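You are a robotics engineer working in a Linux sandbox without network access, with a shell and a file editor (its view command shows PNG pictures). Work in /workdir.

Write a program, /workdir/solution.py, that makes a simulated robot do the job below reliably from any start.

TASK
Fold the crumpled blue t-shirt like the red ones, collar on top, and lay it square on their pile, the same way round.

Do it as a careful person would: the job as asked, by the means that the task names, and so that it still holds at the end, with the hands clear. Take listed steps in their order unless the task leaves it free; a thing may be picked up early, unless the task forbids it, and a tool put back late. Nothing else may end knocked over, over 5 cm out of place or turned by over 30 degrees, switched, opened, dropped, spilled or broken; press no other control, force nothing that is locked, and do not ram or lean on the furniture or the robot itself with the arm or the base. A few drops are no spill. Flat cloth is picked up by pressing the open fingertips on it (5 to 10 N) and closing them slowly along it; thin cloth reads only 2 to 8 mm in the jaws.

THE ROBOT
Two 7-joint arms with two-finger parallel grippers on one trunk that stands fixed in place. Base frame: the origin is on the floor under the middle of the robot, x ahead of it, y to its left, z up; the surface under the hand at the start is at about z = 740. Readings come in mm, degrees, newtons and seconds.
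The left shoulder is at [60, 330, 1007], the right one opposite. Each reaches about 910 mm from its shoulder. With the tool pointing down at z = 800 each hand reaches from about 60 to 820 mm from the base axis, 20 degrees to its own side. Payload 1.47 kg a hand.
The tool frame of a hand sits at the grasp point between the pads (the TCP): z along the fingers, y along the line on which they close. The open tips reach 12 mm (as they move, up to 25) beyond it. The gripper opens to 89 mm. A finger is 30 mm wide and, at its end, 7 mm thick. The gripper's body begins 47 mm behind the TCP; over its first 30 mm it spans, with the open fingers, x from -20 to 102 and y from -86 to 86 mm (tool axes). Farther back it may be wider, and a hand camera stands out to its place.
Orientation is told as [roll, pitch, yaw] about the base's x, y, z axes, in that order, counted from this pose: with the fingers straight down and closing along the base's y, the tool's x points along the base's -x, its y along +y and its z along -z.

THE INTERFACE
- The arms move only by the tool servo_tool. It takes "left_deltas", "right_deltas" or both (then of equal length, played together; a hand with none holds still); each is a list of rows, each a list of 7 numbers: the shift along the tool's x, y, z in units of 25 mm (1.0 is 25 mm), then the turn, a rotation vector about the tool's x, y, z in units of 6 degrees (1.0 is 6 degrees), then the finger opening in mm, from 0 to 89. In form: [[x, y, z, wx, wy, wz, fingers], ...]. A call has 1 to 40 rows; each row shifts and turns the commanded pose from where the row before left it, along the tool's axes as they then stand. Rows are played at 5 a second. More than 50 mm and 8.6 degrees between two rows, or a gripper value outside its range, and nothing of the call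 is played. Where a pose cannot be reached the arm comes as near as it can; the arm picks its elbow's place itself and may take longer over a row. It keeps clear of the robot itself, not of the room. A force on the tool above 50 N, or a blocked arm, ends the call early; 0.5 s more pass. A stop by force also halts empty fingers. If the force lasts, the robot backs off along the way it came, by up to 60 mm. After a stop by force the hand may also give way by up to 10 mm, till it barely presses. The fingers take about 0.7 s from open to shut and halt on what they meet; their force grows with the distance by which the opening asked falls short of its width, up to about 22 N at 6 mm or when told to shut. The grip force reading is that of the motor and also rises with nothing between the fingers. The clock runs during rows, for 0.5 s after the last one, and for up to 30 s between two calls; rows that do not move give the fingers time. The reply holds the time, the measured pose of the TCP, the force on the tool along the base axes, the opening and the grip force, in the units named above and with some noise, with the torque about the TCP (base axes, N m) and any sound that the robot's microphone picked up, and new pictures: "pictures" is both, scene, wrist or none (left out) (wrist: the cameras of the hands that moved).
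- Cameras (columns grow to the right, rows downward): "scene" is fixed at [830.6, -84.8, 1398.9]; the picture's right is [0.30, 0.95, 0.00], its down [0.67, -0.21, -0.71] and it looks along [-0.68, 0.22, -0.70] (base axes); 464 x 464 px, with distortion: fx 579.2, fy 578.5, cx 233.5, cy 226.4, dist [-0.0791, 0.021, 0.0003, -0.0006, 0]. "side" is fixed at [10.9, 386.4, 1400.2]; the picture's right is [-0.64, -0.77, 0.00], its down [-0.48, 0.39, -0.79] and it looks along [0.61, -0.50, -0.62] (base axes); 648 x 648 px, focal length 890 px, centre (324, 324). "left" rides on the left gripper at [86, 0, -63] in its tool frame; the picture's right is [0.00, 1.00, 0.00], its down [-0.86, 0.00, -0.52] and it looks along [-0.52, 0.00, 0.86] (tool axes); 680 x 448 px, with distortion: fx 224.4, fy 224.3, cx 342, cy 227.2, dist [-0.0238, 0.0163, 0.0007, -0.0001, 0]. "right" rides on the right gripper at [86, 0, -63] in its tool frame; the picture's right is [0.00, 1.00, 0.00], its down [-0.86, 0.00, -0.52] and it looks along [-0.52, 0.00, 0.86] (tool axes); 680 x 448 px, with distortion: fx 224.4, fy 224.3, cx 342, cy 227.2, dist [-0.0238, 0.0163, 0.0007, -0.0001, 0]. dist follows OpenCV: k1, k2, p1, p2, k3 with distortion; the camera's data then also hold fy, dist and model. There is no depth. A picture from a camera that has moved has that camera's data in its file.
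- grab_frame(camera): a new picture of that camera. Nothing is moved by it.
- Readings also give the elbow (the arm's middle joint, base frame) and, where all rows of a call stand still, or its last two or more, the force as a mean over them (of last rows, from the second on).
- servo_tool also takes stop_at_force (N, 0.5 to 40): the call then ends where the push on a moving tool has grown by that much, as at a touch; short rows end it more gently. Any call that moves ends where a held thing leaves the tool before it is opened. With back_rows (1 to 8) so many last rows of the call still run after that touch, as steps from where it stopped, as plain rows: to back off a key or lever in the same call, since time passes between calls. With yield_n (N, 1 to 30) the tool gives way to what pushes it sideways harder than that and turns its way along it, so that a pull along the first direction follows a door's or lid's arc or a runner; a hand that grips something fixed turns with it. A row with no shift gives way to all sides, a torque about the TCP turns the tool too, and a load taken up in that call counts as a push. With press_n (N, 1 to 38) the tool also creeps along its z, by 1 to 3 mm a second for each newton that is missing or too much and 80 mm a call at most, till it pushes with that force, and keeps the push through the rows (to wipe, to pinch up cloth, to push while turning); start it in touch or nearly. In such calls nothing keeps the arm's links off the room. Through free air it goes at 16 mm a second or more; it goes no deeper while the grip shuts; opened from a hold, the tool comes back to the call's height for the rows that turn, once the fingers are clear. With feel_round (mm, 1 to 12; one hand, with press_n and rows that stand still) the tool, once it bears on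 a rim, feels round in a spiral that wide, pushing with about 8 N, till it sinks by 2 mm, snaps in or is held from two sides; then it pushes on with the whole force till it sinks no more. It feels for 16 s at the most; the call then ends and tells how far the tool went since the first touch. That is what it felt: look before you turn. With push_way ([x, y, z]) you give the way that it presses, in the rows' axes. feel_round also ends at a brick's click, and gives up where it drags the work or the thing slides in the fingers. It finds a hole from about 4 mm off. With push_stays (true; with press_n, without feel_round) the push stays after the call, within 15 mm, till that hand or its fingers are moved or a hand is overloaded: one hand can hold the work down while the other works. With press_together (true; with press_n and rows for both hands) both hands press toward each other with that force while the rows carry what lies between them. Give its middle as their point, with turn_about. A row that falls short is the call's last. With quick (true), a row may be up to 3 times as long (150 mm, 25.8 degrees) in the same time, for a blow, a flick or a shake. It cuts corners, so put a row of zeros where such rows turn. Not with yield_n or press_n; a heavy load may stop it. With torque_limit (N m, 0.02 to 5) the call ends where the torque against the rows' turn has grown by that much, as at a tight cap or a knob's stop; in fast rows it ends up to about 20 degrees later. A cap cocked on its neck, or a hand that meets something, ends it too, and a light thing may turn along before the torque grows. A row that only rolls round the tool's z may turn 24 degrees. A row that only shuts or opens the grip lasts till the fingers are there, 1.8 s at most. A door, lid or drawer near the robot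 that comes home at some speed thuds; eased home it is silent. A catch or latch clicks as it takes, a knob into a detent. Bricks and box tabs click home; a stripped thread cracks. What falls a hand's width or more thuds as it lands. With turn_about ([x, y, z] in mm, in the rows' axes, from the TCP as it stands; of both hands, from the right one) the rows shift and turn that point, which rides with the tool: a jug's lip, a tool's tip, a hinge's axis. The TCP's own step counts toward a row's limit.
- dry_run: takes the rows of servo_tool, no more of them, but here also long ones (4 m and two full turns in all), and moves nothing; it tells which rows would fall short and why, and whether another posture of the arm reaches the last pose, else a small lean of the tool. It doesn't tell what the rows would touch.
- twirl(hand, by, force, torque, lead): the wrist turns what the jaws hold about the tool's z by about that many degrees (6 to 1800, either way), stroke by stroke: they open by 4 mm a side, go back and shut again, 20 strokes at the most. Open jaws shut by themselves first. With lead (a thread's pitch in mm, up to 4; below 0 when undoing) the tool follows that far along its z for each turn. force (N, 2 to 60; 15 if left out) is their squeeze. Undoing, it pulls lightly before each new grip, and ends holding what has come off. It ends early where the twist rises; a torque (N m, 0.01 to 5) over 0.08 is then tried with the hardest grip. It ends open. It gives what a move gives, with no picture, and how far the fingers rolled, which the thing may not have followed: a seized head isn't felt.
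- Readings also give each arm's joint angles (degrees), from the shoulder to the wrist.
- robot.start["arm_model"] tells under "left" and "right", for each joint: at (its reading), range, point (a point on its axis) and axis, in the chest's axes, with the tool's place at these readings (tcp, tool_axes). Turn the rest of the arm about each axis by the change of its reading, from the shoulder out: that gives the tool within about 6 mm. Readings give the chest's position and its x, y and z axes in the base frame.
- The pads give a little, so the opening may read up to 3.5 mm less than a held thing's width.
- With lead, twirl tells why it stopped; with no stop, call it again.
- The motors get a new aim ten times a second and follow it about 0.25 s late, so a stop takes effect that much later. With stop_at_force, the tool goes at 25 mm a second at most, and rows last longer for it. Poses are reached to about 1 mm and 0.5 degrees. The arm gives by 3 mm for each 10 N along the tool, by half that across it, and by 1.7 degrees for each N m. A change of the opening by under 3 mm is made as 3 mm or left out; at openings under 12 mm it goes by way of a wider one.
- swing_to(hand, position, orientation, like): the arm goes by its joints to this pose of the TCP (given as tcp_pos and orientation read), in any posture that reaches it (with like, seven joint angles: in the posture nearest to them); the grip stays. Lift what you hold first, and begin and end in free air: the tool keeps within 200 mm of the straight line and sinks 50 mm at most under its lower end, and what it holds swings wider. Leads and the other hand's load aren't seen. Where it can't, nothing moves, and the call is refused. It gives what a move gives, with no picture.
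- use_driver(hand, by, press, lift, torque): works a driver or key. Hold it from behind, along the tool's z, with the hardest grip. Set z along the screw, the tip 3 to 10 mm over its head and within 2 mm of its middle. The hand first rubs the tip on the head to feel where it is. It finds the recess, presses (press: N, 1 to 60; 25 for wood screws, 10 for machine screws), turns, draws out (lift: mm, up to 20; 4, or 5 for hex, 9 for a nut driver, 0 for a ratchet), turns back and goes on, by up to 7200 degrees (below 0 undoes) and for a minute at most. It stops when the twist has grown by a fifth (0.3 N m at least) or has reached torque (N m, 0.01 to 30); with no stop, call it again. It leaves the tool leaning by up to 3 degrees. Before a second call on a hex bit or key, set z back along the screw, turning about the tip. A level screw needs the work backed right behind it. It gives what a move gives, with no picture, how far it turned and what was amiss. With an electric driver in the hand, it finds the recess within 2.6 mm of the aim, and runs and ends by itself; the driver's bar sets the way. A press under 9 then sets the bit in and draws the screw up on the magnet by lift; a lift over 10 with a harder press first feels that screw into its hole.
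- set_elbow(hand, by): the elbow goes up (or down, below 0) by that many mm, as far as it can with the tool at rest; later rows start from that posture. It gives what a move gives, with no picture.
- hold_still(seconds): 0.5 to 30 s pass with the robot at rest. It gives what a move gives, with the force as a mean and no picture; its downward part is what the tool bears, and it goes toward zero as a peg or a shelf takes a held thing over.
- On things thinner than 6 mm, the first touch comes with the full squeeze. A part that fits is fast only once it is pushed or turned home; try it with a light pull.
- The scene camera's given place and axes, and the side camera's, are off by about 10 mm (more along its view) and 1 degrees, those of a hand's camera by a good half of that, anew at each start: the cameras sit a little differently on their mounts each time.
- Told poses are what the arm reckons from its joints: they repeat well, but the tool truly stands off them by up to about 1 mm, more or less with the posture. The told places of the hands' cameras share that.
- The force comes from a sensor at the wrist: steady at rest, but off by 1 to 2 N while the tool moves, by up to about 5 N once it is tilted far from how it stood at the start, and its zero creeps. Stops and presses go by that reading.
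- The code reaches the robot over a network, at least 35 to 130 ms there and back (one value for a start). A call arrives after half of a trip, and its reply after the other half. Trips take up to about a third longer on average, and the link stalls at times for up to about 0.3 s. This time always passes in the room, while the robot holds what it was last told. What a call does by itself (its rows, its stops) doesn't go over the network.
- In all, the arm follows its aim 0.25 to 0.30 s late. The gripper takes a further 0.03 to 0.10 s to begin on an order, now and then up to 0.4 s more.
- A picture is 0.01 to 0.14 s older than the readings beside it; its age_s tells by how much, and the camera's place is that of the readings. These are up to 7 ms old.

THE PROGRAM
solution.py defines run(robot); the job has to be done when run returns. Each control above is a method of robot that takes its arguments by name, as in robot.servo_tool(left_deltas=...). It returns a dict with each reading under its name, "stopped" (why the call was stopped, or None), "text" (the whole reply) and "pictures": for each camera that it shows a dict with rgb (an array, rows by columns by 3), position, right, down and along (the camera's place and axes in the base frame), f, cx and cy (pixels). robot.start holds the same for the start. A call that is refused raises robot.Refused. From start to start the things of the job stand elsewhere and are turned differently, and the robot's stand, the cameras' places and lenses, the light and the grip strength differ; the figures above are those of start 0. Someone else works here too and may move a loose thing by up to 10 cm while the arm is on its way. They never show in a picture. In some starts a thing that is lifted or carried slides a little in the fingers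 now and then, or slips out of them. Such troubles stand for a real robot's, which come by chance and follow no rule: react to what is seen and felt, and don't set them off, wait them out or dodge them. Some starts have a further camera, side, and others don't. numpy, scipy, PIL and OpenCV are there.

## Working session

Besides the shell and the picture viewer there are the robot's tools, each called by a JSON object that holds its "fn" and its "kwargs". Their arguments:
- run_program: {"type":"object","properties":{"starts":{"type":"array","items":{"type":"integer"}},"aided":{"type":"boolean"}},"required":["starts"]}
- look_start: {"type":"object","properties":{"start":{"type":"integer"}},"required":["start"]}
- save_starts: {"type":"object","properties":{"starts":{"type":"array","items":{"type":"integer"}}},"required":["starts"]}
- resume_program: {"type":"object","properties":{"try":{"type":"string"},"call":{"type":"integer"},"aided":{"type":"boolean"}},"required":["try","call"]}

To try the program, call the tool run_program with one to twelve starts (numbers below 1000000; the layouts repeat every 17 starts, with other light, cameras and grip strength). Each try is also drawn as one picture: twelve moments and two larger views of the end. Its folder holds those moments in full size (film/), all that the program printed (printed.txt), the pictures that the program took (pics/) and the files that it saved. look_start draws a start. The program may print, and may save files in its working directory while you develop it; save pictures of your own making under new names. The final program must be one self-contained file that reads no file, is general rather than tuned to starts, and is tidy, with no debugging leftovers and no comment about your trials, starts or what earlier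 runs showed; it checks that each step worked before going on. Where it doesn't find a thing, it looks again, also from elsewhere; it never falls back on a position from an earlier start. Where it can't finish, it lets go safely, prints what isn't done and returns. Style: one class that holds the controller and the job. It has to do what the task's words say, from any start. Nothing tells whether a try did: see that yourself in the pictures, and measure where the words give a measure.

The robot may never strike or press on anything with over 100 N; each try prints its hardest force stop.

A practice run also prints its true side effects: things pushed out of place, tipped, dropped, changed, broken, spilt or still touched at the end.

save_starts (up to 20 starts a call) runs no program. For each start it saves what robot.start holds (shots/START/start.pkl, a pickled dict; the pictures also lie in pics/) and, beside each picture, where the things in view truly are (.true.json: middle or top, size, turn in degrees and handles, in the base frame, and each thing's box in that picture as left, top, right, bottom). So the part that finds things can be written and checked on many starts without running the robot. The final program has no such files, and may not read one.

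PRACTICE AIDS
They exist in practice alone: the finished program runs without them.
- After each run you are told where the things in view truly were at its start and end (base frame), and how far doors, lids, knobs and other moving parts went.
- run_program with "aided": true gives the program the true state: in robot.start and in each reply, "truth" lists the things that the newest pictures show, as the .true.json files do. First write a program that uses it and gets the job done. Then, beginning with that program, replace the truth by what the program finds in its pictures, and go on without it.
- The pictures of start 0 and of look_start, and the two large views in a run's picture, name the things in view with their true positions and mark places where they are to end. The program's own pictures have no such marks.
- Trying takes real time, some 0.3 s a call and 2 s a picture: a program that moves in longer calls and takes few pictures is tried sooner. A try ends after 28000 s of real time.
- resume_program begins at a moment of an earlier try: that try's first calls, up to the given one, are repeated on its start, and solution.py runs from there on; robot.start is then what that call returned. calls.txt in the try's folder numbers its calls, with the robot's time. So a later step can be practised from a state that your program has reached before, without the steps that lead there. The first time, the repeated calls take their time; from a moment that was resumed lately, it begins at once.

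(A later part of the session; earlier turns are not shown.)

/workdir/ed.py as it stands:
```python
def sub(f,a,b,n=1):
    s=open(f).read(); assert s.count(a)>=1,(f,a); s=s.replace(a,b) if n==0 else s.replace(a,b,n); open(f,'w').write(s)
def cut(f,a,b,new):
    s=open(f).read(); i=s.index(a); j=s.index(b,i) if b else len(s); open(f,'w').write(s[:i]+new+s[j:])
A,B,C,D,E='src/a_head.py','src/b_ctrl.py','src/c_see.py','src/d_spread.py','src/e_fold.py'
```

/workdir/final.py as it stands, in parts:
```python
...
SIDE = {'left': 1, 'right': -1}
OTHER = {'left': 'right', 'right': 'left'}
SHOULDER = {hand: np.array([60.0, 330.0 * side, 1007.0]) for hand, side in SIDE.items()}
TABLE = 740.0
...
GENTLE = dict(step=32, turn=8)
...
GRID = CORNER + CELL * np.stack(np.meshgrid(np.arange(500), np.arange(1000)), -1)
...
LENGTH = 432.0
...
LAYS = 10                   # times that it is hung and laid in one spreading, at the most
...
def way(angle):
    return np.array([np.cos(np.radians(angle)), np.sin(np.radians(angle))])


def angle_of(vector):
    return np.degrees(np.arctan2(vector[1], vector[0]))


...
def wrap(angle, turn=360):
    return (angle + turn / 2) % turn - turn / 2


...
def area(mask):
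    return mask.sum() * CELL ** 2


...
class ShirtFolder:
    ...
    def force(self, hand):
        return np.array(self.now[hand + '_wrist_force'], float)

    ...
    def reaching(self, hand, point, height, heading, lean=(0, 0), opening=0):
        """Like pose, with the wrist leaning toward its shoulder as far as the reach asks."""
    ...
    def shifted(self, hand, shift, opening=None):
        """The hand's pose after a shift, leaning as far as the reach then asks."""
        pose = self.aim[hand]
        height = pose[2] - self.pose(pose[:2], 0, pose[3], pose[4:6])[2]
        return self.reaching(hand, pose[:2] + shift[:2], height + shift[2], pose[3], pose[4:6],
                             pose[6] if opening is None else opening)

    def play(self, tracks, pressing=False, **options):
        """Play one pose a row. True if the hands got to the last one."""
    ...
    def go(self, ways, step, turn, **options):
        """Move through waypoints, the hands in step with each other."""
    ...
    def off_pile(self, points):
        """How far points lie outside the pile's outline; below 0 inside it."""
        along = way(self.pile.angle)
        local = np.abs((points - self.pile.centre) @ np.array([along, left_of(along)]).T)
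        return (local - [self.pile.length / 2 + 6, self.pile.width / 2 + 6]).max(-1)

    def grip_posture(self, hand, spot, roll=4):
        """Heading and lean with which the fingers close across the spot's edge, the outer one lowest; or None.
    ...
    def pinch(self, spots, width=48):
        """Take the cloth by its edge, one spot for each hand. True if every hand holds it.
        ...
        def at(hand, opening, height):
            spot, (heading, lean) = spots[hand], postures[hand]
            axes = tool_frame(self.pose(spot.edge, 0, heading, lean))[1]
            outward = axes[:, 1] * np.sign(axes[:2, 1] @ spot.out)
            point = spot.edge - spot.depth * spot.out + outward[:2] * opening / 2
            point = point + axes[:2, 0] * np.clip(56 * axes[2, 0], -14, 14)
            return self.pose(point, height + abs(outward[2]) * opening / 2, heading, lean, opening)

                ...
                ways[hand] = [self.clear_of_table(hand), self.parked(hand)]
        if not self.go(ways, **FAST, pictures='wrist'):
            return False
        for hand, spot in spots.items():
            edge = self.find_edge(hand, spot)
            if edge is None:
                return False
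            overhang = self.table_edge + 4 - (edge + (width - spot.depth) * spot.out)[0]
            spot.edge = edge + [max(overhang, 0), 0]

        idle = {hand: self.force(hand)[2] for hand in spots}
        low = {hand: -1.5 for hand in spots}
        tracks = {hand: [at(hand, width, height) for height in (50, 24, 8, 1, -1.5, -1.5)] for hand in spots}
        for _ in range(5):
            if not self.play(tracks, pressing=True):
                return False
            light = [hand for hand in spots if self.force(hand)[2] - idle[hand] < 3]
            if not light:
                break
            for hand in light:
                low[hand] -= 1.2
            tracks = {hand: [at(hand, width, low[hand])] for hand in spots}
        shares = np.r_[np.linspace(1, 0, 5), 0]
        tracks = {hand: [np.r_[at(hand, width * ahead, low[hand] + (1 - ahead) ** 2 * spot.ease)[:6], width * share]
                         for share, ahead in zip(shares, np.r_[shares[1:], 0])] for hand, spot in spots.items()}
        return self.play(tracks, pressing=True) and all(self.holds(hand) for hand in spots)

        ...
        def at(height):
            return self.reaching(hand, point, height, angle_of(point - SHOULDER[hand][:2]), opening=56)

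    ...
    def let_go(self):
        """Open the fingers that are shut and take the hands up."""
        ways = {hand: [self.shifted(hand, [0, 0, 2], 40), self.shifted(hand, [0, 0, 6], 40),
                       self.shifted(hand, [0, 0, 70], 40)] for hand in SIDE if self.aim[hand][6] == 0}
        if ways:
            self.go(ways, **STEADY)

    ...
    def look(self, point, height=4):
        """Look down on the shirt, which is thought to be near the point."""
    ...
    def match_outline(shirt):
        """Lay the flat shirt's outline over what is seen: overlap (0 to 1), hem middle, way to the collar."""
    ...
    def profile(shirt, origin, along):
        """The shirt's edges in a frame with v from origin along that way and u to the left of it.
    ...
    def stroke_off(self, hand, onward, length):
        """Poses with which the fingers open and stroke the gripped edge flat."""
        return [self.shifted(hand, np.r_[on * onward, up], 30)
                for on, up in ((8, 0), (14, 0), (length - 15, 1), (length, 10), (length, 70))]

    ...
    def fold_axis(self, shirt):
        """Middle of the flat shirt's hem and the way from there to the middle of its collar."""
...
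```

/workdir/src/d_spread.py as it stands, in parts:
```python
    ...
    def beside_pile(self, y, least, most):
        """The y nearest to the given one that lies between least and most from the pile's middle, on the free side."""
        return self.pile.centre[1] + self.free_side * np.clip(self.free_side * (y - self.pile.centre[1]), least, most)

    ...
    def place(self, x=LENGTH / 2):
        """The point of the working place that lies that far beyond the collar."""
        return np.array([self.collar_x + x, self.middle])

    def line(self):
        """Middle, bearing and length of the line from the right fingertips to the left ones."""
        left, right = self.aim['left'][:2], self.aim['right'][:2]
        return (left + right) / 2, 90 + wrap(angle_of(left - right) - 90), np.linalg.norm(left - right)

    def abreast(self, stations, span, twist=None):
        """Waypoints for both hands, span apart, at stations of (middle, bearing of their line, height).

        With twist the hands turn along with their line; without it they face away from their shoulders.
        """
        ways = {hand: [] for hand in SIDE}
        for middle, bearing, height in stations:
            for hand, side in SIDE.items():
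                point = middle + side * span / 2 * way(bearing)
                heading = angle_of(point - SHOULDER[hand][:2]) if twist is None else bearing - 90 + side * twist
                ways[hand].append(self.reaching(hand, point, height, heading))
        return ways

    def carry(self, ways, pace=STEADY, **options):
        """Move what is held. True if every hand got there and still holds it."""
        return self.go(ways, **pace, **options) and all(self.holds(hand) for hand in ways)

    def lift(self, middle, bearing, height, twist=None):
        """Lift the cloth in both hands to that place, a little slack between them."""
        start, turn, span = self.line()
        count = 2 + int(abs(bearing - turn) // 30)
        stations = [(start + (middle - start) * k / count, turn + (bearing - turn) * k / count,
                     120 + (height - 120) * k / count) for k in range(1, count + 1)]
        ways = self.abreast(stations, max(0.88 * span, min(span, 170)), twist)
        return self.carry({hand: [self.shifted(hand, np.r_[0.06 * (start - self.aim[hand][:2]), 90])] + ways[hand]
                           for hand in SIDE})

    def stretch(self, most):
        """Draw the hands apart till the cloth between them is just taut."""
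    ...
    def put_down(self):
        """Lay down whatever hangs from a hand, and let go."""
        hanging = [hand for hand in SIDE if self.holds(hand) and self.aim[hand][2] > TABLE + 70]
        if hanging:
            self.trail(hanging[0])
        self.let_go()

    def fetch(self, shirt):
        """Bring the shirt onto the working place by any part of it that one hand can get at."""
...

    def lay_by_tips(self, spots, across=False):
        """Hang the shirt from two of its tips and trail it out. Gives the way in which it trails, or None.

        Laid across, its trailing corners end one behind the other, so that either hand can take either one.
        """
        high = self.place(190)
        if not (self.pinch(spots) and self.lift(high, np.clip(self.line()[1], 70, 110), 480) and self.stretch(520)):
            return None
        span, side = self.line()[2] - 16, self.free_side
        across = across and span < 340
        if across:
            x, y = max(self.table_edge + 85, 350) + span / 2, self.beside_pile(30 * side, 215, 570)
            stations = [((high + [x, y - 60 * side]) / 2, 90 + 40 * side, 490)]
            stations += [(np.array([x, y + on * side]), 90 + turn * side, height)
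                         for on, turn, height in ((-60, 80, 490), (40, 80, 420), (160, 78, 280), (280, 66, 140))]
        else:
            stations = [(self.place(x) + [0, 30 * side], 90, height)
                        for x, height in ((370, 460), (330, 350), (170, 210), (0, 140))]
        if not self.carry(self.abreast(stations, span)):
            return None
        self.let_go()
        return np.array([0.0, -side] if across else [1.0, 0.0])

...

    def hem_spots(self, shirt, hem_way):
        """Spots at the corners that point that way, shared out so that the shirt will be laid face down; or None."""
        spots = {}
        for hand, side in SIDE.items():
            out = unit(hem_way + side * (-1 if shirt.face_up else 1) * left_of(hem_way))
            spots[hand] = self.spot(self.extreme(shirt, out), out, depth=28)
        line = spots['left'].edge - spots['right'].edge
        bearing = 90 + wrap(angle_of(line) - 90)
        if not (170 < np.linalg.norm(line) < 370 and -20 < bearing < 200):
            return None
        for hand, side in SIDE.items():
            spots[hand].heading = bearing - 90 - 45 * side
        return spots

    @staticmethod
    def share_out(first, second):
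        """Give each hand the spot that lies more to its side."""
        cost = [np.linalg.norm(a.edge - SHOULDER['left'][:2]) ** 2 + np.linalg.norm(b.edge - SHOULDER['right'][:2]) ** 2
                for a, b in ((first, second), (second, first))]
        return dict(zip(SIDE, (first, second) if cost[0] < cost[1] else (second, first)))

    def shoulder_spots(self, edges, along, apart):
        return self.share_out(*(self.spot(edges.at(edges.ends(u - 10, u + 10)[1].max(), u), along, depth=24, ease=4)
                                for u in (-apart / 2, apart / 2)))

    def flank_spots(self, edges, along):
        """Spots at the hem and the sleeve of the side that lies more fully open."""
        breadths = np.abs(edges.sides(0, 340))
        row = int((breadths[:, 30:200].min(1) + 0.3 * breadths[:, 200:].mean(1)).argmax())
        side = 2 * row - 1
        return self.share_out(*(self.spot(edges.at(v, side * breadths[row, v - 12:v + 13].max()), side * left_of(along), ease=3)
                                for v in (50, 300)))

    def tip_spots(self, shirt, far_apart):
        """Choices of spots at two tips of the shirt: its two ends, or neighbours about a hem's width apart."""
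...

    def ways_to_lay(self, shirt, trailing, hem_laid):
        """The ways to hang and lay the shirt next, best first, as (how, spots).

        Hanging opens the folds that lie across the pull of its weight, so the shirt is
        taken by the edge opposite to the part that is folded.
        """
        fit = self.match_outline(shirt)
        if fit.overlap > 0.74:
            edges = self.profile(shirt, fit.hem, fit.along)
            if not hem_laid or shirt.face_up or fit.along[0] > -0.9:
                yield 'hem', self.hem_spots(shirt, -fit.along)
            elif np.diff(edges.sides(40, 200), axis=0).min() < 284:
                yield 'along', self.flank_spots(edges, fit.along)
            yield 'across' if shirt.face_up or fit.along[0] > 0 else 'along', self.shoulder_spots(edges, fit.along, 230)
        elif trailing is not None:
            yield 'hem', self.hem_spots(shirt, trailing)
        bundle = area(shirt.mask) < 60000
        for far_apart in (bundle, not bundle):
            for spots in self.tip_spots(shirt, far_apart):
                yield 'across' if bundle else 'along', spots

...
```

```bash
cd /workdir && python3 - <<'E'
from ed import *
# --- pinch: longer descent allowed, back off when pressing too hard
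cut(B,"        tracks = {hand: [at(hand, width, height) for height in (50, 24","        shares = np.r_",
'''        tracks = {hand: [*np.linspace(self.aim[hand], at(hand, width, 24), 4)[1:],
                         *(at(hand, width, height) for height in (8, 1, -1.5, -1.5))] for hand in spots}
        for _ in range(7):
            if not self.play(tracks, pressing=True):
                return False
            pushes = {hand: self.force(hand)[2] - idle[hand] for hand in spots}
            if all(3 < push < 9 for push in pushes.values()):
                break
            for hand, push in pushes.items():
                low[hand] += 0.7 * (push > 9) - 1.1 * (push < 3)
            tracks = {hand: [at(hand, width, low[hand])] for hand in spots}
''')
sub(B,"spot.edge = edge + [max(overhang, 0), 0]","spot.edge = edge + [np.clip(overhang, 0, 90), 0]")

# --- lays
cut(D,"    def abreast(","    def carry(",
'''    def twists(self):
        """How each hand is turned from square with that line."""
        return {hand: self.aim[hand][3] + 90 - self.line()[1] for hand in SIDE}

    def abreast(self, stations, span, twists=None):
        """Waypoints for both hands, span apart, at stations of (middle, bearing of their line, height).

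        With twists the hands turn along with their line; without them they face away from their shoulders.
        """
        ways = {hand: [] for hand in SIDE}
        for middle, bearing, height in stations:
            for hand, side in SIDE.items():
                point = middle + side * span / 2 * way(bearing)
                heading = bearing - 90 + twists[hand] if twists else angle_of(point - SHOULDER[hand][:2])
                ways[hand].append(self.reaching(hand, point, height, heading))
        return ways

''')
sub(D,"def lift(self, middle, bearing, height, twist=None):","def lift(self, middle, bearing, height, twists=None):")
sub(D,"min(span, 170)), twist)","min(span, 170)), twists)")
cut(D,"    def lay_by_tips(","    def hem_spots(",
'''    def draw_in(self, twists=None):
        """Lay out what hangs from both hands, from the far end of the working place toward the robot. True if done."""
        path = ((455, 445), (455, 378), (385, 325), (110, 62), (62, 12))
        ways = self.abreast([(self.place(x), 90, height) for x, height in path], self.line()[2] - 8, twists)
        return self.carry(ways) and self.go({hand: self.stroke_off(hand, way(180), 40) for hand in SIDE}, **GENTLE)

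    def draw_across(self):
        """Trail what hangs from both hands away from the pile. True if done.

        Its trailing corners end one behind the other, so that either hand can take either one.
        """
        middle, _, span = self.line()
        span, side = span - 16, self.free_side
        x, y = max(self.table_edge + 85, 350) + span / 2, self.beside_pile(30 * side, 215, 570)
        stations = [((middle + [x, y - 60 * side]) / 2, 90 + 40 * side, 490)]
        stations += [(np.array([x, y + on * side]), 90 + turn * side, height)
                     for on, turn, height in ((-60, 80, 490), (40, 80, 420), (160, 78, 280), (280, 66, 140))]
        done = self.carry(self.abreast(stations, span))
        if done:
            self.let_go()
        return done

    def lay_by_tips(self, spots, across):
        """Hang the shirt from two of its tips and trail it out. Gives the way in which it trails, or None."""
        if not (self.pinch(spots) and self.lift(self.place(190), np.clip(self.line()[1], 70, 110), 480) and self.stretch(520)):
            return None
        if across and self.line()[2] < 356:
            return way(-90 * self.free_side) if self.draw_across() else None
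        return way(0) if self.draw_in() else None

    def lay_by_edge(self, spots):
        """Hang the shirt from two spots of one edge and lay it with that edge toward the robot. True if done."""
        if not self.pinch(spots):
            return False
        twists = self.twists()
        return self.lift(self.place(250), 90, 460, twists) and self.stretch(330) and self.draw_in(twists)

    def lay_by_hem(self, spots):
        """Hang the shirt from its hem's corners and draw it out flat, the hem away from the robot. True if done."""
        hanging, lying = ({hand: -turn * side for hand, side in SIDE.items()} for turn in (10, 45))
        if not (self.pinch(spots, 54) and self.lift(self.place(70), 90, 470, hanging) and self.stretch(330)):
            return False
        span = min(self.line()[2] - 6, 282)
        path = ((-130, 450), (-130, 365), (-70, 340), (290, 70))
        ways = self.abreast([(self.place(x), 90, height) for x, height in path], span, hanging)
        last = self.abreast([(self.place(LENGTH - 30), 90, 12)], span, lying)
        return self.carry({hand: ways[hand] + last[hand] for hand in SIDE}) and self.go(
            {hand: [self.shifted(hand, [out, out * side, up], 30) for out, up in ((0, 0), (3, 0), (22, 0), (34, 70))]
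             for hand, side in SIDE.items()}, **GENTLE)

''')
cut(D,"    @staticmethod\n    def share_out(","    def flank_spots(",
'''    @staticmethod
    def share_out(first, second):
        """Give each hand the spot that lies more to its side. Hands close together turn their cameras apart."""
        cost = [np.linalg.norm(a.edge - SHOULDER['left'][:2]) ** 2 + np.linalg.norm(b.edge - SHOULDER['right'][:2]) ** 2
                for a, b in ((first, second), (second, first))]
        spots = dict(zip(SIDE, (first, second) if cost[0] < cost[1] else (second, first)))
        for hand, spot in spots.items():
            away, ahead = spot.edge - spots[OTHER[hand]].edge, angle_of(spot.edge - SHOULDER[hand][:2])
            if np.linalg.norm(away) < 290:
                spot.heading = ahead + np.clip(wrap(angle_of(away) - ahead), -70, 70)
        return spots

    def shoulder_spots(self, edges, along, apart):
        return self.share_out(*(self.spot(edges.at(edges.ends(u - 10, u + 10)[1].max(), u), along, depth=24, ease=4)
                                for u in (-apart / 2, apart / 2)))

''')
sub(D,"for v in (50, 300)))","for v in (25, 320)))")
cut(D,"    def ways_to_lay(",None,
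'''    def ways_to_lay(self, shirt, trailing, tries):
        """The ways to hang and lay the shirt next, best first, as (how, spots).

        Hanging frees the edge opposite to the hands. So a shirt that lies the right way
        but not flat is taken by its shoulders, its hem and its better side in turn.
        """
        fit = self.match_outline(shirt)
        if fit.overlap > 0.74:
            edges = self.profile(shirt, fit.hem, fit.along)
            hem = 'hem', self.hem_spots(shirt, -fit.along)
            shoulders = self.shoulder_spots(edges, fit.along, 250)
            if shirt.face_up or fit.along[0] > -0.8:
                yield from (hem, ('across', shoulders))
            else:
                choices = [('edge', shoulders), hem, ('edge', self.flank_spots(edges, fit.along))]
                yield from choices[tries % 3:] + choices[:tries % 3]
        elif trailing is not None:
            yield 'hem', self.hem_spots(shirt, trailing)
        bundle = area(shirt.mask) < 60000
        for far_apart in (bundle, not bundle):
            for spots in self.tip_spots(shirt, far_apart):
                yield 'across' if bundle else 'along', spots

    def lies_ready(self, shirt, slack):
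        """Whether the shirt lies flat, face down and square on the working place, to within slack."""
        fit = self.match_outline(shirt)
        if shirt.face_up or fit.overlap < 0.84 or fit.along[0] > -0.98 or abs(fit.hem[1] - self.middle) > 70:
            return False
        edges = self.profile(shirt, *self.fold_axis(shirt))
        shortfalls = [296 - np.diff(edges.sides(40, 200), axis=0).min(), 416 - edges.ends(-80, 80).max(),
                      np.abs(edges.ends(-115, 115)[0]).max() - 15, 175 - np.abs(edges.sides(250, 340)).max(1).min()]
        return max(shortfalls) < slack and self.off_pile(shirt.rim).min() > 28

    def spread(self, point):
        """Get the shirt flat and face down with its collar toward the robot. Gives it as it then lies."""
        trailing, tries, failures = None, 0, 0
        for _ in range(LAYS + 1):
            shirt = self.look(point)
            if self.lies_ready(shirt, self.slack + 4 * tries):
                return shirt
            choices = (choice for choice in self.ways_to_lay(shirt, trailing, tries)
                       if choice[1] and all(self.grip_posture(hand, spot) for hand, spot in choice[1].items()))
            how, spots = next(choices, (None, None))
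            point = self.place()
            if how is None or failures > 1 or area(shirt.mask & (self.off_pile(GRID) < 0)) > 3000:
                self.fetch(shirt)
                trailing, failures = None, 0
                continue
            nearly_ready = self.lies_ready(shirt, np.inf)
            if how == 'hem':
                done, laid = self.lay_by_hem(spots), None
            elif how == 'edge':
                done, laid = self.lay_by_edge(spots), way(0)
            else:
                laid = self.lay_by_tips(spots, how == 'across')
                done = laid is not None
            if done:
                trailing, tries, failures = laid, tries + nearly_ready, 0
                if how == 'across':
                    point = np.array([point[0], self.line()[0][1] + 100 * trailing[1]])
                continue
            if any(self.aim[hand][6] == 0 and self.aim[hand][2] > TABLE + 40 for hand in SIDE):
                trailing = None
            else:
                point = shirt.centre
            self.put_down()
            failures += 1
        raise RuntimeError('the shirt could not be spread out')
''')
E
grep -n "nearly_ready\|placed" src/d_spread.py
```

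```text
276:            nearly_ready = self.lies_ready(shirt, np.inf)
285:                trailing, tries, failures = laid, tries + nearly_ready, 0
```

```bash
cd /workdir && ls && wc -l src/* && cat src/a_head.py src/b_ctrl.py
```

```text
e.py
e1.py
e2.py
e3.py
e4.py
e5.py
e6.py
e7.py
e8.py
e9.py
ed.py
f.py
final.py
g.py
h.py
lib.py
m.py
mk.sh
mock.py
mont.py
o.py
old
orth.py
pics
runs
shots
solution.py
src
start0
t1.py
t10.py
t11.py
t12.py
t13.py
t14.py
t2.py
t3.py
t4.py
t5.py
t6.py
t7.py
t8.py
t9.py
v
v1.py
w.py
z.py
  102 src/a_head.py
  261 src/b_ctrl.py
  180 src/c_see.py
  295 src/d_spread.py
   91 src/dev.py
  276 src/e_fold.py
 1205 total
"""Spread out a crumpled t-shirt, fold it like those on the pile and lay it on top of them.

Lengths are in mm and angles in degrees, in the base frame. A pose is the array
[x, y, z, heading, lean_x, lean_y, opening]: the point between the fingertips, the way
in which the hand's camera stands out, the way and angle by which the wrist leans from
upright, and the opening of the fingers.
"""
from types import SimpleNamespace

import cv2
import numpy as np
from scipy import ndimage
from scipy.optimize import least_squares, minimize
from scipy.spatial.transform import Rotation

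SIDE = {'left': 1, 'right': -1}
OTHER = {'left': 'right', 'right': 'left'}
SHOULDER = {hand: np.array([60.0, 330.0 * side, 1007.0]) for hand, side in SIDE.items()}
TABLE = 740.0
TIP = 24.5                  # the nearly shut fingertips lie this far beyond the TCP
REACH = 632.0               # greatest span from the shoulder to the wrist
CAMERA = np.array([86.0, 0.0, -63.0])
FINGER_MARKS = np.array([[14, -48.8, 12], [-14.8, -44.7, 12], [14, 48.8, 12], [-14.8, 44.7, 12]])

FAST = dict(step=110, turn=22, quick=True)
STEADY = dict(step=44, turn=8)
GENTLE = dict(step=32, turn=8)

CELL = 2.0                  # plan views: columns run along x, rows along y
CORNER = np.array([100.0, -1100.0])
GRID = CORNER + CELL * np.stack(np.meshgrid(np.arange(500), np.arange(1000)), -1)

# Half the outline of the flat shirt: (from the hem toward the collar, from the middle outward).
HALF_OUTLINE = [(0, 157), (252, 157), (252, 195), (330, 228), (392, 145), (432, 49), (424, 0)]
OUTLINE = np.array(HALF_OUTLINE + [(v, -u) for v, u in HALF_OUTLINE[-2::-1]], float)
LENGTH = 432.0

ATTEMPTS = 4                # times that the shirt is spread and folded, at the most
LAYS = 10                   # times that it is hung and laid in one spreading, at the most


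def unit(vector):
    return np.asarray(vector, float) / np.linalg.norm(vector)


def way(angle):
    return np.array([np.cos(np.radians(angle)), np.sin(np.radians(angle))])


def angle_of(vector):
    return np.degrees(np.arctan2(vector[1], vector[0]))


def left_of(vector):
    return np.array([-vector[1], vector[0]])


def wrap(angle, turn=360):
    return (angle + turn / 2) % turn - turn / 2


def tool_frame(pose):
    """The TCP and the tool's axes (as columns) at a pose."""
    turn = Rotation.from_rotvec([-pose[5], pose[4], 0], degrees=True)
    axes = (turn * Rotation.from_euler('z', pose[3], degrees=True)).as_matrix() * [1, -1, -1]
    return pose[:3] - TIP * axes[:, 2], axes


def project(picture, points):
    """Pixels of base-frame points; (-9, -9) for those far outside the picture."""
    ray = (points - picture['position']) @ np.array([picture[k] for k in ('right', 'down', 'along')]).T
    x, y = (ray[..., k] / np.maximum(ray[..., 2], 1.0) for k in (0, 1))
    k1, k2, p1, p2, k3 = picture.get('dist', (0, 0, 0, 0, 0))
    r2 = x * x + y * y
    gain = 1 + r2 * (k1 + r2 * (k2 + r2 * k3))
    column = picture['cx'] + picture['f'] * (x * gain + 2 * p1 * x * y + p2 * (r2 + 2 * x * x))
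    row = picture['cy'] + picture.get('fy', picture['f']) * (y * gain + 2 * p2 * x * y + p1 * (r2 + 2 * y * y))
    return np.where((r2 < 4)[..., None], np.stack([column, row], -1), -9.0)


def remounted(picture, error):
    """The picture with its camera shifted and turned by error, given in the camera's axes."""
    axes = np.array([picture[k] for k in ('right', 'down', 'along')]).T
    right, down, along = (axes @ Rotation.from_rotvec(error[3:], degrees=True).as_matrix()).T
    return dict(picture, position=picture['position'] + axes @ error[:3], right=right, down=down, along=along)


def largest_patch(mask):
    labels, count = ndimage.label(mask)
    return labels == 1 + np.argmax(np.bincount(labels.ravel())[1:]) if count else mask


def area(mask):
    return mask.sum() * CELL ** 2


def mask_at(mask, points):
    """The values of a plan view's mask at points of the table."""
    cells = np.moveaxis((points - CORNER) / CELL, -1, 0)[::-1]
    return ndimage.map_coordinates(mask.astype(np.float32), cells, order=1) > 0.5


class ShirtFolder:
    """Drives both arms and does the job."""

    def __init__(self, robot):
        self.robot = robot
        self.now = robot.start
        self.aim = {hand: self.measured(hand, 89.0) for hand in SIDE}
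        self.mount = {hand: np.zeros(6) for hand in SIDE}
        self.pile = None
        self.table_edge = None
        self.free_side = 1      # side of the pile on which the work is done; 1 is the left
        self.middle = 0.0       # y of the working place beside the pile
        self.collar_x = None    # x of the collar when the shirt lies ready to be folded
        self.slack = 0          # by how much the checks are eased in later attempts

    # ------------------------------------------------------------------ moving

    def measured(self, hand, opening):
        """The pose that the newest readings tell."""
        tcp = np.array(self.now[hand + '_tcp_pos'], float)
        axes = Rotation.from_euler('xyz', self.now[hand + '_orientation'], degrees=True).as_matrix() * [-1, 1, -1]
        back = -axes[:, 2]
        lean = back[:2] / max(np.linalg.norm(back[:2]), 1e-9) * np.degrees(np.arccos(np.clip(back[2], -1, 1)))
        heading = angle_of(Rotation.from_rotvec([lean[1], -lean[0], 0], degrees=True).apply(axes[:, 0]))
        wound = angle_of(tcp - SHOULDER[hand]) + SIDE[hand] * self.now[hand + '_joint angles'][6]
        return np.r_[tcp + TIP * axes[:, 2], wound + wrap(heading - wound), lean, opening]

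    def force(self, hand):
        return np.array(self.now[hand + '_wrist_force'], float)

    def holds(self, hand):
        return self.aim[hand][6] == 0 and 1.8 < self.now[hand + '_gripper_width'] < 30

    @staticmethod
    def in_reach(hand, pose):
        tcp, axes = tool_frame(pose)
        wrist = tcp - 247 * axes[:, 2] - SHOULDER[hand]
        along = wrist @ axes[:, 2]
        return np.hypot(along, np.sqrt(max(wrist @ wrist - along ** 2, 0)) - 76) < REACH

    @staticmethod
    def pose(point, height, heading, lean=(0, 0), opening=0):
        """The pose whose lowest fingertip corner is at that height over the table."""
        pose = np.r_[point, TABLE + height, heading, lean, opening].astype(float)
        pose[2] += 14 * abs(tool_frame(pose)[1][2, 0])
        return pose

    def reaching(self, hand, point, height, heading, lean=(0, 0), opening=0):
        """Like pose, with the wrist leaning toward its shoulder as far as the reach asks."""
        home = unit(SHOULDER[hand][:2] - point)
        for extra in range(0, 80, 2):
            pose = self.pose(point, height, heading, lean + extra * home, opening)
            if self.in_reach(hand, pose) or np.linalg.norm(pose[4:6]) > (66 if height < 150 else 80):
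                break
        return pose

    def shifted(self, hand, shift, opening=None):
        """The hand's pose after a shift, leaning as far as the reach then asks."""
        pose = self.aim[hand]
        height = pose[2] - self.pose(pose[:2], 0, pose[3], pose[4:6])[2]
        return self.reaching(hand, pose[:2] + shift[:2], height + shift[2], pose[3], pose[4:6],
                             pose[6] if opening is None else opening)

    def play(self, tracks, pressing=False, **options):
        """Play one pose a row. True if the hands got to the last one."""
        for first in range(0, len(next(iter(tracks.values()))), 40):
            rows = {}
            for hand, track in tracks.items():
                rows[hand + '_deltas'] = []
                tcp, axes = tool_frame(self.aim[hand])
                for pose in track[first:first + 40]:
                    next_tcp, next_axes = tool_frame(pose)
                    turn = Rotation.from_matrix(axes.T @ next_axes).as_rotvec(degrees=True)
                    rows[hand + '_deltas'].append(np.r_[(next_tcp - tcp) @ axes / 25, turn / 6, pose[6]].tolist())
                    tcp, axes = next_tcp, next_axes
            self.now = self.robot.servo_tool(**rows, **options)
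            arrived = not self.now['stopped']
            for hand, track in tracks.items():
                told = track[first:first + 40][-1]
                off = self.measured(hand, told[6]) - told
                if self.now['stopped'] or np.abs(off).max() > (15 if pressing else 4):
                    self.aim[hand] = told + off
                else:
                    self.aim[hand] = told if pressing else told + 0.6 * off
                arrived = arrived and np.abs(off).max() < 20
            if not arrived:
                return False
        return True

    def go(self, ways, step, turn, **options):
        """Move through waypoints, the hands in step with each other."""
        count = max(len(poses) for poses in ways.values())
        ways = {hand: np.array([self.aim[hand]] + poses + poses[-1:] * (count - len(poses)))
                for hand, poses in ways.items()}
        tracks = {hand: [] for hand in ways}
        for k in range(count):
            legs = [poses[k + 1] - poses[k] for poses in ways.values()]
            rows = max(max(np.linalg.norm(leg[:3]) / step, np.linalg.norm(leg[3:6]) / turn) for leg in legs)
            rows = max(1, int(np.ceil(rows)))
            for hand, poses in ways.items():
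                part = np.linspace(poses[k], poses[k + 1], rows + 1)[1:]
                part[:, 6] = poses[k + 1][6]
                tracks[hand] += list(part)
        return self.play(tracks, **options)

    def unwind(self):
        """Swing an empty arm back into its plain posture if its joints have wound up against each other."""
        joints = {hand: self.now[hand + '_joint angles'] for hand in SIDE}
        wound = [hand for hand in SIDE if max(abs(joints[hand][2]), abs(joints[hand][4])) > 70 or joints[hand][5] < 0]
        if wound:
            self.go({hand: [self.clear_of_table(hand), self.parked(hand)] for hand in SIDE}, **FAST)
        for hand in wound:
            tcp = tool_frame(self.parked(hand))[0]
            turn = float(-SIDE[hand] * angle_of(tcp - SHOULDER[hand]))
            try:
                self.now = self.robot.swing_to(hand=hand, position=tcp.tolist(), orientation=[0, 0, 180],
                                               like=[turn, -27, 0, 133, 0, 74, turn])
            except self.robot.Refused:
                continue
            self.aim[hand] = self.measured(hand, self.aim[hand][6])

    def clear_of_table(self, hand, height=130):
        return self.shifted(hand, [0, 0, max(0, TABLE + height - self.aim[hand][2])])

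    def parked(self, hand):
        return self.pose([400, np.clip(self.middle + 370 * SIDE[hand], -620, 620)], 260, 0, opening=89)

    def view_pose(self, hand, point):
        """The pose from which the hand's camera has about 600 mm of table round the point in view."""
        for extra in range(40):
            tilt = 14 + min(extra, 12)
            camera = np.r_[point[0] + 12 - 11 * (tilt - 14), point[1], TABLE + 530]
            camera += 12 * max(0, extra - 12) * unit(SHOULDER[hand] - camera)
            pose = np.array([0, 0, 0, 0, -tilt, 0, 89.0])
            tcp, axes = tool_frame(pose)
            pose[:3] = camera - tcp - axes @ CAMERA
            if self.in_reach(hand, pose):
                break
        return pose

    # ------------------------------------------------------------------ gripping

    def off_pile(self, points):
        """How far points lie outside the pile's outline; below 0 inside it."""
        along = way(self.pile.angle)
        local = np.abs((points - self.pile.centre) @ np.array([along, left_of(along)]).T)
        return (local - [self.pile.length / 2 + 6, self.pile.width / 2 + 6]).max(-1)

    def grip_posture(self, hand, spot, roll=4):
        """Heading and lean with which the fingers close across the spot's edge, the outer one lowest; or None.

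        The hand tilts about its closing line where the spot is far; if that is not
        enough, the closing line gives way.
        """
        if self.off_pile(spot.edge + np.outer([28, -spot.depth], spot.out)).min() < 0:
            return None
        near = angle_of(spot.edge - SHOULDER[hand][:2]) if spot.heading is None else spot.heading
        square = near + wrap(angle_of(spot.out) + 90 - near, 180)
        options = [(abs(swing - spot.swing) + 0.7 * (tilt - spot.tilt) + 0.6 * more, swing, tilt, more)
                   for swing in range(-70, 71, 10) for tilt in range(spot.tilt, 57, 4) for more in (0, 8, 16)]
        for _, swing, tilt, more in sorted(options):
            across = left_of(way(square + swing))
            lean = -tilt * way(square + swing) + min(roll + more, 24) * across * np.sign(across @ spot.out)
            if self.in_reach(hand, self.pose(spot.edge + (22 - spot.depth) * spot.out, 0, square + swing, lean)):
                return square + swing, lean
        return None

    def find_edge(self, hand, spot, within=25):
        """The spot's edge as the hand's newest picture shows it; None if it isn't there any more."""
        steps = np.arange(-within - 20.0, within + 21)
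        points = spot.edge + steps[:, None, None] * spot.out + np.linspace(-12, 12, 13)[:, None] * left_of(spot.out)
        blue = self.colours(self.now['pictures'][hand], hand, points, spot.thick).blue
        inside = np.nonzero(blue.sum(1) >= 3)[0]
        if len(inside) == 0 or abs(steps[inside[-1]]) > within:
            return None
        return spot.edge + steps[inside[-1]] * spot.out

    def pinch(self, spots, width=48):
        """Take the cloth by its edge, one spot for each hand. True if every hand holds it.

        The inner finger pins the cloth at the spot's depth while the outer one slides in
        along the table and turns the edge up.
        """
        postures = {hand: self.grip_posture(hand, spot, np.degrees(spot.thick / width)) for hand, spot in spots.items()}
        if not all(postures.values()):
            return False

        def at(hand, opening, height):
            spot, (heading, lean) = spots[hand], postures[hand]
            axes = tool_frame(self.pose(spot.edge, 0, heading, lean))[1]
            outward = axes[:, 1] * np.sign(axes[:2, 1] @ spot.out)
            point = spot.edge - spot.depth * spot.out + outward[:2] * opening / 2
            point = point + axes[:2, 0] * np.clip(56 * axes[2, 0], -14, 14)
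            return self.pose(point, height + abs(outward[2]) * opening / 2, heading, lean, opening)

        self.unwind()
        ways = {}
        for hand in SIDE:
            if hand in spots:
                hover = at(hand, width, 75)
                beside = self.reaching(hand, hover[:2] + [0, 70 * SIDE[hand]], 145, hover[3], hover[4:6], width)
                ways[hand] = [self.clear_of_table(hand), beside, hover]
            else:
                ways[hand] = [self.clear_of_table(hand), self.parked(hand)]
        if not self.go(ways, **FAST, pictures='wrist'):
            return False
        for hand, spot in spots.items():
            edge = self.find_edge(hand, spot)
            if edge is None:
                return False
            overhang = self.table_edge + 4 - (edge + (width - spot.depth) * spot.out)[0]
            spot.edge = edge + [np.clip(overhang, 0, 90), 0]

        idle = {hand: self.force(hand)[2] for hand in spots}
        low = {hand: -1.5 for hand in spots}
        tracks = {hand: [*np.linspace(self.aim[hand], at(hand, width, 24), 4)[1:],
                         *(at(hand, width, height) for height in (8, 1, -1.5, -1.5))] for hand in spots}
        for _ in range(7):
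            if not self.play(tracks, pressing=True):
                return False
            pushes = {hand: self.force(hand)[2] - idle[hand] for hand in spots}
            if all(3 < push < 9 for push in pushes.values()):
                break
            for hand, push in pushes.items():
                low[hand] += 0.7 * (push > 9) - 1.1 * (push < 3)
            tracks = {hand: [at(hand, width, low[hand])] for hand in spots}
        shares = np.r_[np.linspace(1, 0, 5), 0]
        tracks = {hand: [np.r_[at(hand, width * ahead, low[hand] + (1 - ahead) ** 2 * spot.ease)[:6], width * share]
                         for share, ahead in zip(shares, np.r_[shares[1:], 0])] for hand, spot in spots.items()}
        return self.play(tracks, pressing=True) and all(self.holds(hand) for hand in spots)

    def grab(self, hand, point):
        """Feel down onto the cloth at the point and pinch up what lies there. True if the hand holds it."""
        def at(height):
            return self.reaching(hand, point, height, angle_of(point - SHOULDER[hand][:2]), opening=56)

        self.unwind()
        other = OTHER[hand]
        if not self.go({hand: [self.clear_of_table(hand, 170), at(170), at(100)],
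                        other: [self.clear_of_table(other), self.parked(other)]}, **FAST):
            return False
        self.go({hand: [at(-8)]}, step=10, turn=8, stop_at_force=4)
        self.play({hand: [np.r_[self.aim[hand][:6], opening] for opening in (56, 56, 48, 40, 32, 24, 16, 0, 0)]}, press_n=8)
        return self.holds(hand)

    def let_go(self):
        """Open the fingers that are shut and take the hands up."""
        ways = {hand: [self.shifted(hand, [0, 0, 2], 40), self.shifted(hand, [0, 0, 6], 40),
                       self.shifted(hand, [0, 0, 70], 40)] for hand in SIDE if self.aim[hand][6] == 0}
        if ways:
            self.go(ways, **STEADY)

    @staticmethod
    def spot(edge, out, depth=26, thick=3, heading=None, swing=0, tilt=0, ease=1):
        """A place to grip: a point of the edge, the way out from the cloth, and the posture wished for.

        The inner finger is set down depth inside the edge, and the hand rises by ease as it shuts.
        """
        return SimpleNamespace(edge=edge, out=unit(out), depth=depth, thick=thick,
                               heading=heading, swing=swing, tilt=tilt, ease=ease)
```

```bash
cd /workdir && cat src/c_see.py
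```

```text
    # ------------------------------------------------------------------ seeing

    def calibrate(self, hand, picture):
        """Find how the camera sits on its mount from where it sees the open fingertips."""
        zoom, origin = 4, np.array([int(picture['cx']) - 190, int(picture['cy']) + 15])
        crop = picture['rgb'][origin[1]:origin[1] + 130, origin[0]:origin[0] + 380].max(2).astype(np.float32)
        light = cv2.resize(crop, None, fx=zoom, fy=zoom, interpolation=cv2.INTER_CUBIC)
        black = np.percentile(light, 8)
        darker = light < (ndimage.maximum_filter(light, 6 * zoom + 1) + black) / 2
        marks = []
        for side in (-1, 1):
            finger = largest_patch((light < black + 22) & (side * (np.arange(380 * zoom) - 190 * zoom) > 0))
            rows, columns = np.nonzero(finger | darker & ndimage.maximum_filter(finger, 3 * zoom + 1))
            if len(rows) == 0:
                return False
            end = rows < rows.min() + 65 * zoom
            inmost = (side * columns[end]).min()
            marks += [(columns[rows < rows.min() + 2 * zoom].mean(), rows.min()),
                      (side * inmost, rows[end & (side * columns < inmost + 1.5 * zoom)].mean())]
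        marks = (np.array(marks) + 0.5) / zoom - 0.5 + origin
        tcp, axes = tool_frame(self.measured(hand, 89))
        weight = np.array([[1.5, 2.5], [2.5, 0.75]] * 2)
        fit = least_squares(lambda error: np.r_[
            ((project(remounted(picture, error), tcp + FINGER_MARKS @ axes.T) - marks) * weight).ravel(),
            error / [4, 4, 8, 0.6, 0.6, 0.6]], np.zeros(6))
        if fit.cost < 20:
            self.mount[hand] = fit.x
        return fit.cost < 20

    def colours(self, picture, hand, points, height):
        """What colour the picture shows at points that lie that high over the table."""
        rgb = cv2.GaussianBlur(picture['rgb'], (3, 3), 0).astype(np.float32)
        pale = rgb[::4, ::4].reshape(-1, 3)
        pale = pale[(pale.max(1) > 60) & (pale.min(1) > 0.66 * pale.max(1))]
        if len(pale):
            rgb *= 150 / np.median(pale, 0)
        points = np.concatenate([points, np.full(points.shape[:2] + (1,), TABLE + height)], -1)
        pixels = project(remounted(picture, self.mount[hand]), points).astype(np.float32)
        r, g, b = np.moveaxis(cv2.remap(rgb, pixels, None, cv2.INTER_LINEAR), -1, 0)
        bright = np.maximum(np.maximum(r, g), b)
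        return SimpleNamespace(
            blue=(b - r > 0.22 * (b + r + 20)) & (b > 1.05 * g),
            red=(r - g > 0.22 * (r + g + 20)) & (r > 1.9 * b),
            yellow=(g - b > 0.42 * (g + b + 20)) & (r > g) & (g > 0.66 * r),
            bare=(bright > 75) & (np.minimum(np.minimum(r, g), b) > 0.78 * bright),
            seen=bright > 0)

    def shirt_in(self, picture, hand, height=4):
        """The blue shirt in plan view, or None."""
        plan = self.colours(picture, hand, GRID, height)
        mask = largest_patch(ndimage.binary_opening(plan.blue))
        if area(mask) < 8000:
            return None
        yellow = plan.yellow & ndimage.maximum_filter(mask, 21)
        mask |= ndimage.binary_closing(mask | yellow, iterations=3) & ndimage.maximum_filter(yellow, 9)
        mask = largest_patch(ndimage.binary_fill_holes(mask))
        rim = cv2.findContours(mask.astype(np.uint8), cv2.RETR_EXTERNAL, cv2.CHAIN_APPROX_NONE)[0][0]
        return SimpleNamespace(mask=mask, rim=CORNER + CELL * rim[:, 0], centre=GRID[mask].mean(0),
                               face_up=area(yellow) > 120, mark=GRID[yellow].mean(0) if yellow.any() else None,
                               whole=not (ndimage.binary_dilation(mask, iterations=3) & ~plan.seen).any())

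    def picture_of(self, point):
        """A picture from above by the nearer hand, with the other one out of the way."""
        hand = 'left' if point[1] > 0 else 'right'
        for _ in range(3):
            self.unwind()
            if self.go({each: [self.clear_of_table(each), self.view_pose(each, point) if each == hand else self.parked(each)]
                        for each in SIDE}, **FAST):
                break
        return self.robot.grab_frame(camera=hand)['pictures'][hand], hand

    def look(self, point, height=4):
        """Look down on the shirt, which is thought to be near the point."""
        guesses = [point + shift for shift in ((0, 0), (0, 300), (0, -300), (-150, 0), (150, 0))]
        for attempt in range(5):
            point = guesses.pop(0)
            picture, hand = self.picture_of(point)
            if self.follow_pile(picture, hand, 35):
                self.choose_place()
            shirt = self.shirt_in(picture, hand, height)
            if shirt is not None:
                middle = (shirt.rim.min(0) + shirt.rim.max(0)) / 2
                if attempt > 1 or shirt.whole and np.abs(middle - point).max() < 130:
                    return shirt
                guesses.insert(0, middle)
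        raise RuntimeError('the blue shirt is not to be seen')

    def print_in(self, picture, hand):
        """Place, turn and size of the yellow print on the pile, or None."""
        plan = self.colours(picture, hand, GRID, 41)
        mask = largest_patch(plan.yellow & ndimage.binary_fill_holes(plan.red | ~plan.seen)
                             & ndimage.maximum_filter(plan.red, 21))
        mask = ndimage.binary_fill_holes(mask)
        if not 2000 < area(mask) < 5000:
            return None
        (xx, xy), (_, yy) = np.cov(GRID[mask].T)
        return SimpleNamespace(centre=GRID[mask].mean(0), angle=angle_of([xx - yy, 2 * xy]) / 2, area=area(mask))

    def pile_in(self, picture, hand):
        """The pile of red shirts: its middle, the way its collar points and its print, or None."""
        mark = self.print_in(picture, hand)
        if mark is None:
            return None
        plan = self.colours(picture, hand, GRID, 34)
        near = np.linalg.norm(GRID - mark.centre, axis=-1) < 230
        mask = largest_patch(ndimage.binary_opening(ndimage.binary_fill_holes(plan.red & near), iterations=4))
        if not 30000 < area(mask) < 52000:
            return None
        centre, size, turn = cv2.minAreaRect(GRID[mask].astype(np.float32))
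        offset = np.array(centre) - mark.centre
        angle = angle_of(offset) + wrap(turn - angle_of(offset), 90)
        return SimpleNamespace(centre=mark.centre + (offset @ way(angle)) * way(angle), angle=angle, mark=mark,
                               length=max(size), width=min(size))

    def follow_pile(self, picture, hand, least):
        """Take note if the picture shows that the pile's print has moved by more than least. True if so."""
        mark, pile = self.print_in(picture, hand), self.pile
        if mark is None or mark.area < 0.85 * pile.mark.area or np.linalg.norm(mark.centre - pile.mark.centre) < least:
            return False
        pile.angle += wrap(mark.angle - pile.mark.angle, 180)
        pile.centre = mark.centre + np.linalg.norm(pile.centre - pile.mark.centre) * way(pile.angle)
        pile.mark = mark
        return True

    def edge_in(self, picture, hand, y):
        """x of the table's near edge, or None."""
        xs = np.arange(self.pile.centre[0] + 100, 60, -2.0)
        points = np.stack(np.meshgrid(xs, y + np.arange(-150.0, 151, 10)), -1)
        plan = self.colours(picture, hand, points, 0)
        off = ~(plan.bare | plan.blue) & plan.seen
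        beyond = np.nonzero(ndimage.minimum_filter1d(off.mean(0), 9, origin=-4) > 0.7)[0]
        return xs[beyond[0]] if len(beyond) else None

    @staticmethod
    def match_outline(shirt):
        """Lay the flat shirt's outline over what is seen: overlap (0 to 1), hem middle, way to the collar."""
        points = GRID[::3, ::3][shirt.mask[::3, ::3]]
        pattern = np.zeros((480, 480), np.uint8)
        cv2.fillPoly(pattern, [np.round(OUTLINE + [20, 240]).astype(np.int32)], 1)
        smooth = cv2.GaussianBlur(pattern.astype(np.float32), (0, 0), 4)
        middle = np.argwhere(pattern)[:, 1].mean() - 20

        def miss(guess):
            along = way(guess[2])
            local = (points - guess[:2]) @ np.array([left_of(along), along]).T + [240, 20]
            both = ndimage.map_coordinates(smooth, local.T, order=1).sum() * (3 * CELL) ** 2
            return -both / (pattern.sum() + area(shirt.mask) - both)

        guesses = sorted((np.r_[shirt.centre - middle * way(turn), turn] for turn in range(0, 360, 12)), key=miss)
        best = min((minimize(miss, guess, method='Nelder-Mead', options=dict(
            initial_simplex=guess + np.vstack([np.zeros(3), np.diag([20, 20, 5])]), xatol=0.5, fatol=1e-3))
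            for guess in guesses[:6]), key=lambda result: result.fun)
        return SimpleNamespace(overlap=-best.fun, hem=best.x[:2], along=way(best.x[2]))

    @staticmethod
    def profile(shirt, origin, along):
        """The shirt's edges in a frame with v from origin along that way and u to the left of it.

        sides(a, b) gives the two outermost u for each v from a to b, ends(a, b) the two
        outermost v for each u from a to b; they are 0 where there is no cloth.
        """
        v, u = np.meshgrid(np.arange(-150.0, 600), np.arange(-320.0, 321))
        cloth = mask_at(shirt.mask, origin + v[..., None] * along + u[..., None] * left_of(along))

        def extremes(values, axis, first):
            table = np.array([np.where(cloth, values, 1e4).min(axis), np.where(cloth, values, -1e4).max(axis)])
            table[:, ~cloth.any(axis)] = 0
            return lambda a, b: table[:, int(a) - first:int(b) - first + 1]

        return SimpleNamespace(sides=extremes(u, 0, -150), ends=extremes(v, 1, -320),
                               at=lambda v, u: origin + v * along + u * left_of(along))

    @staticmethod
    def extreme(shirt, out):
        """The point of the shirt that lies farthest out that way."""
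        depth = shirt.rim @ out
        front = shirt.rim[depth > depth.max() - 5]
        front = front[np.linalg.norm(front - shirt.rim[depth.argmax()], axis=1) < 45].mean(0)
        return front + (depth.max() - front @ out) * out
```

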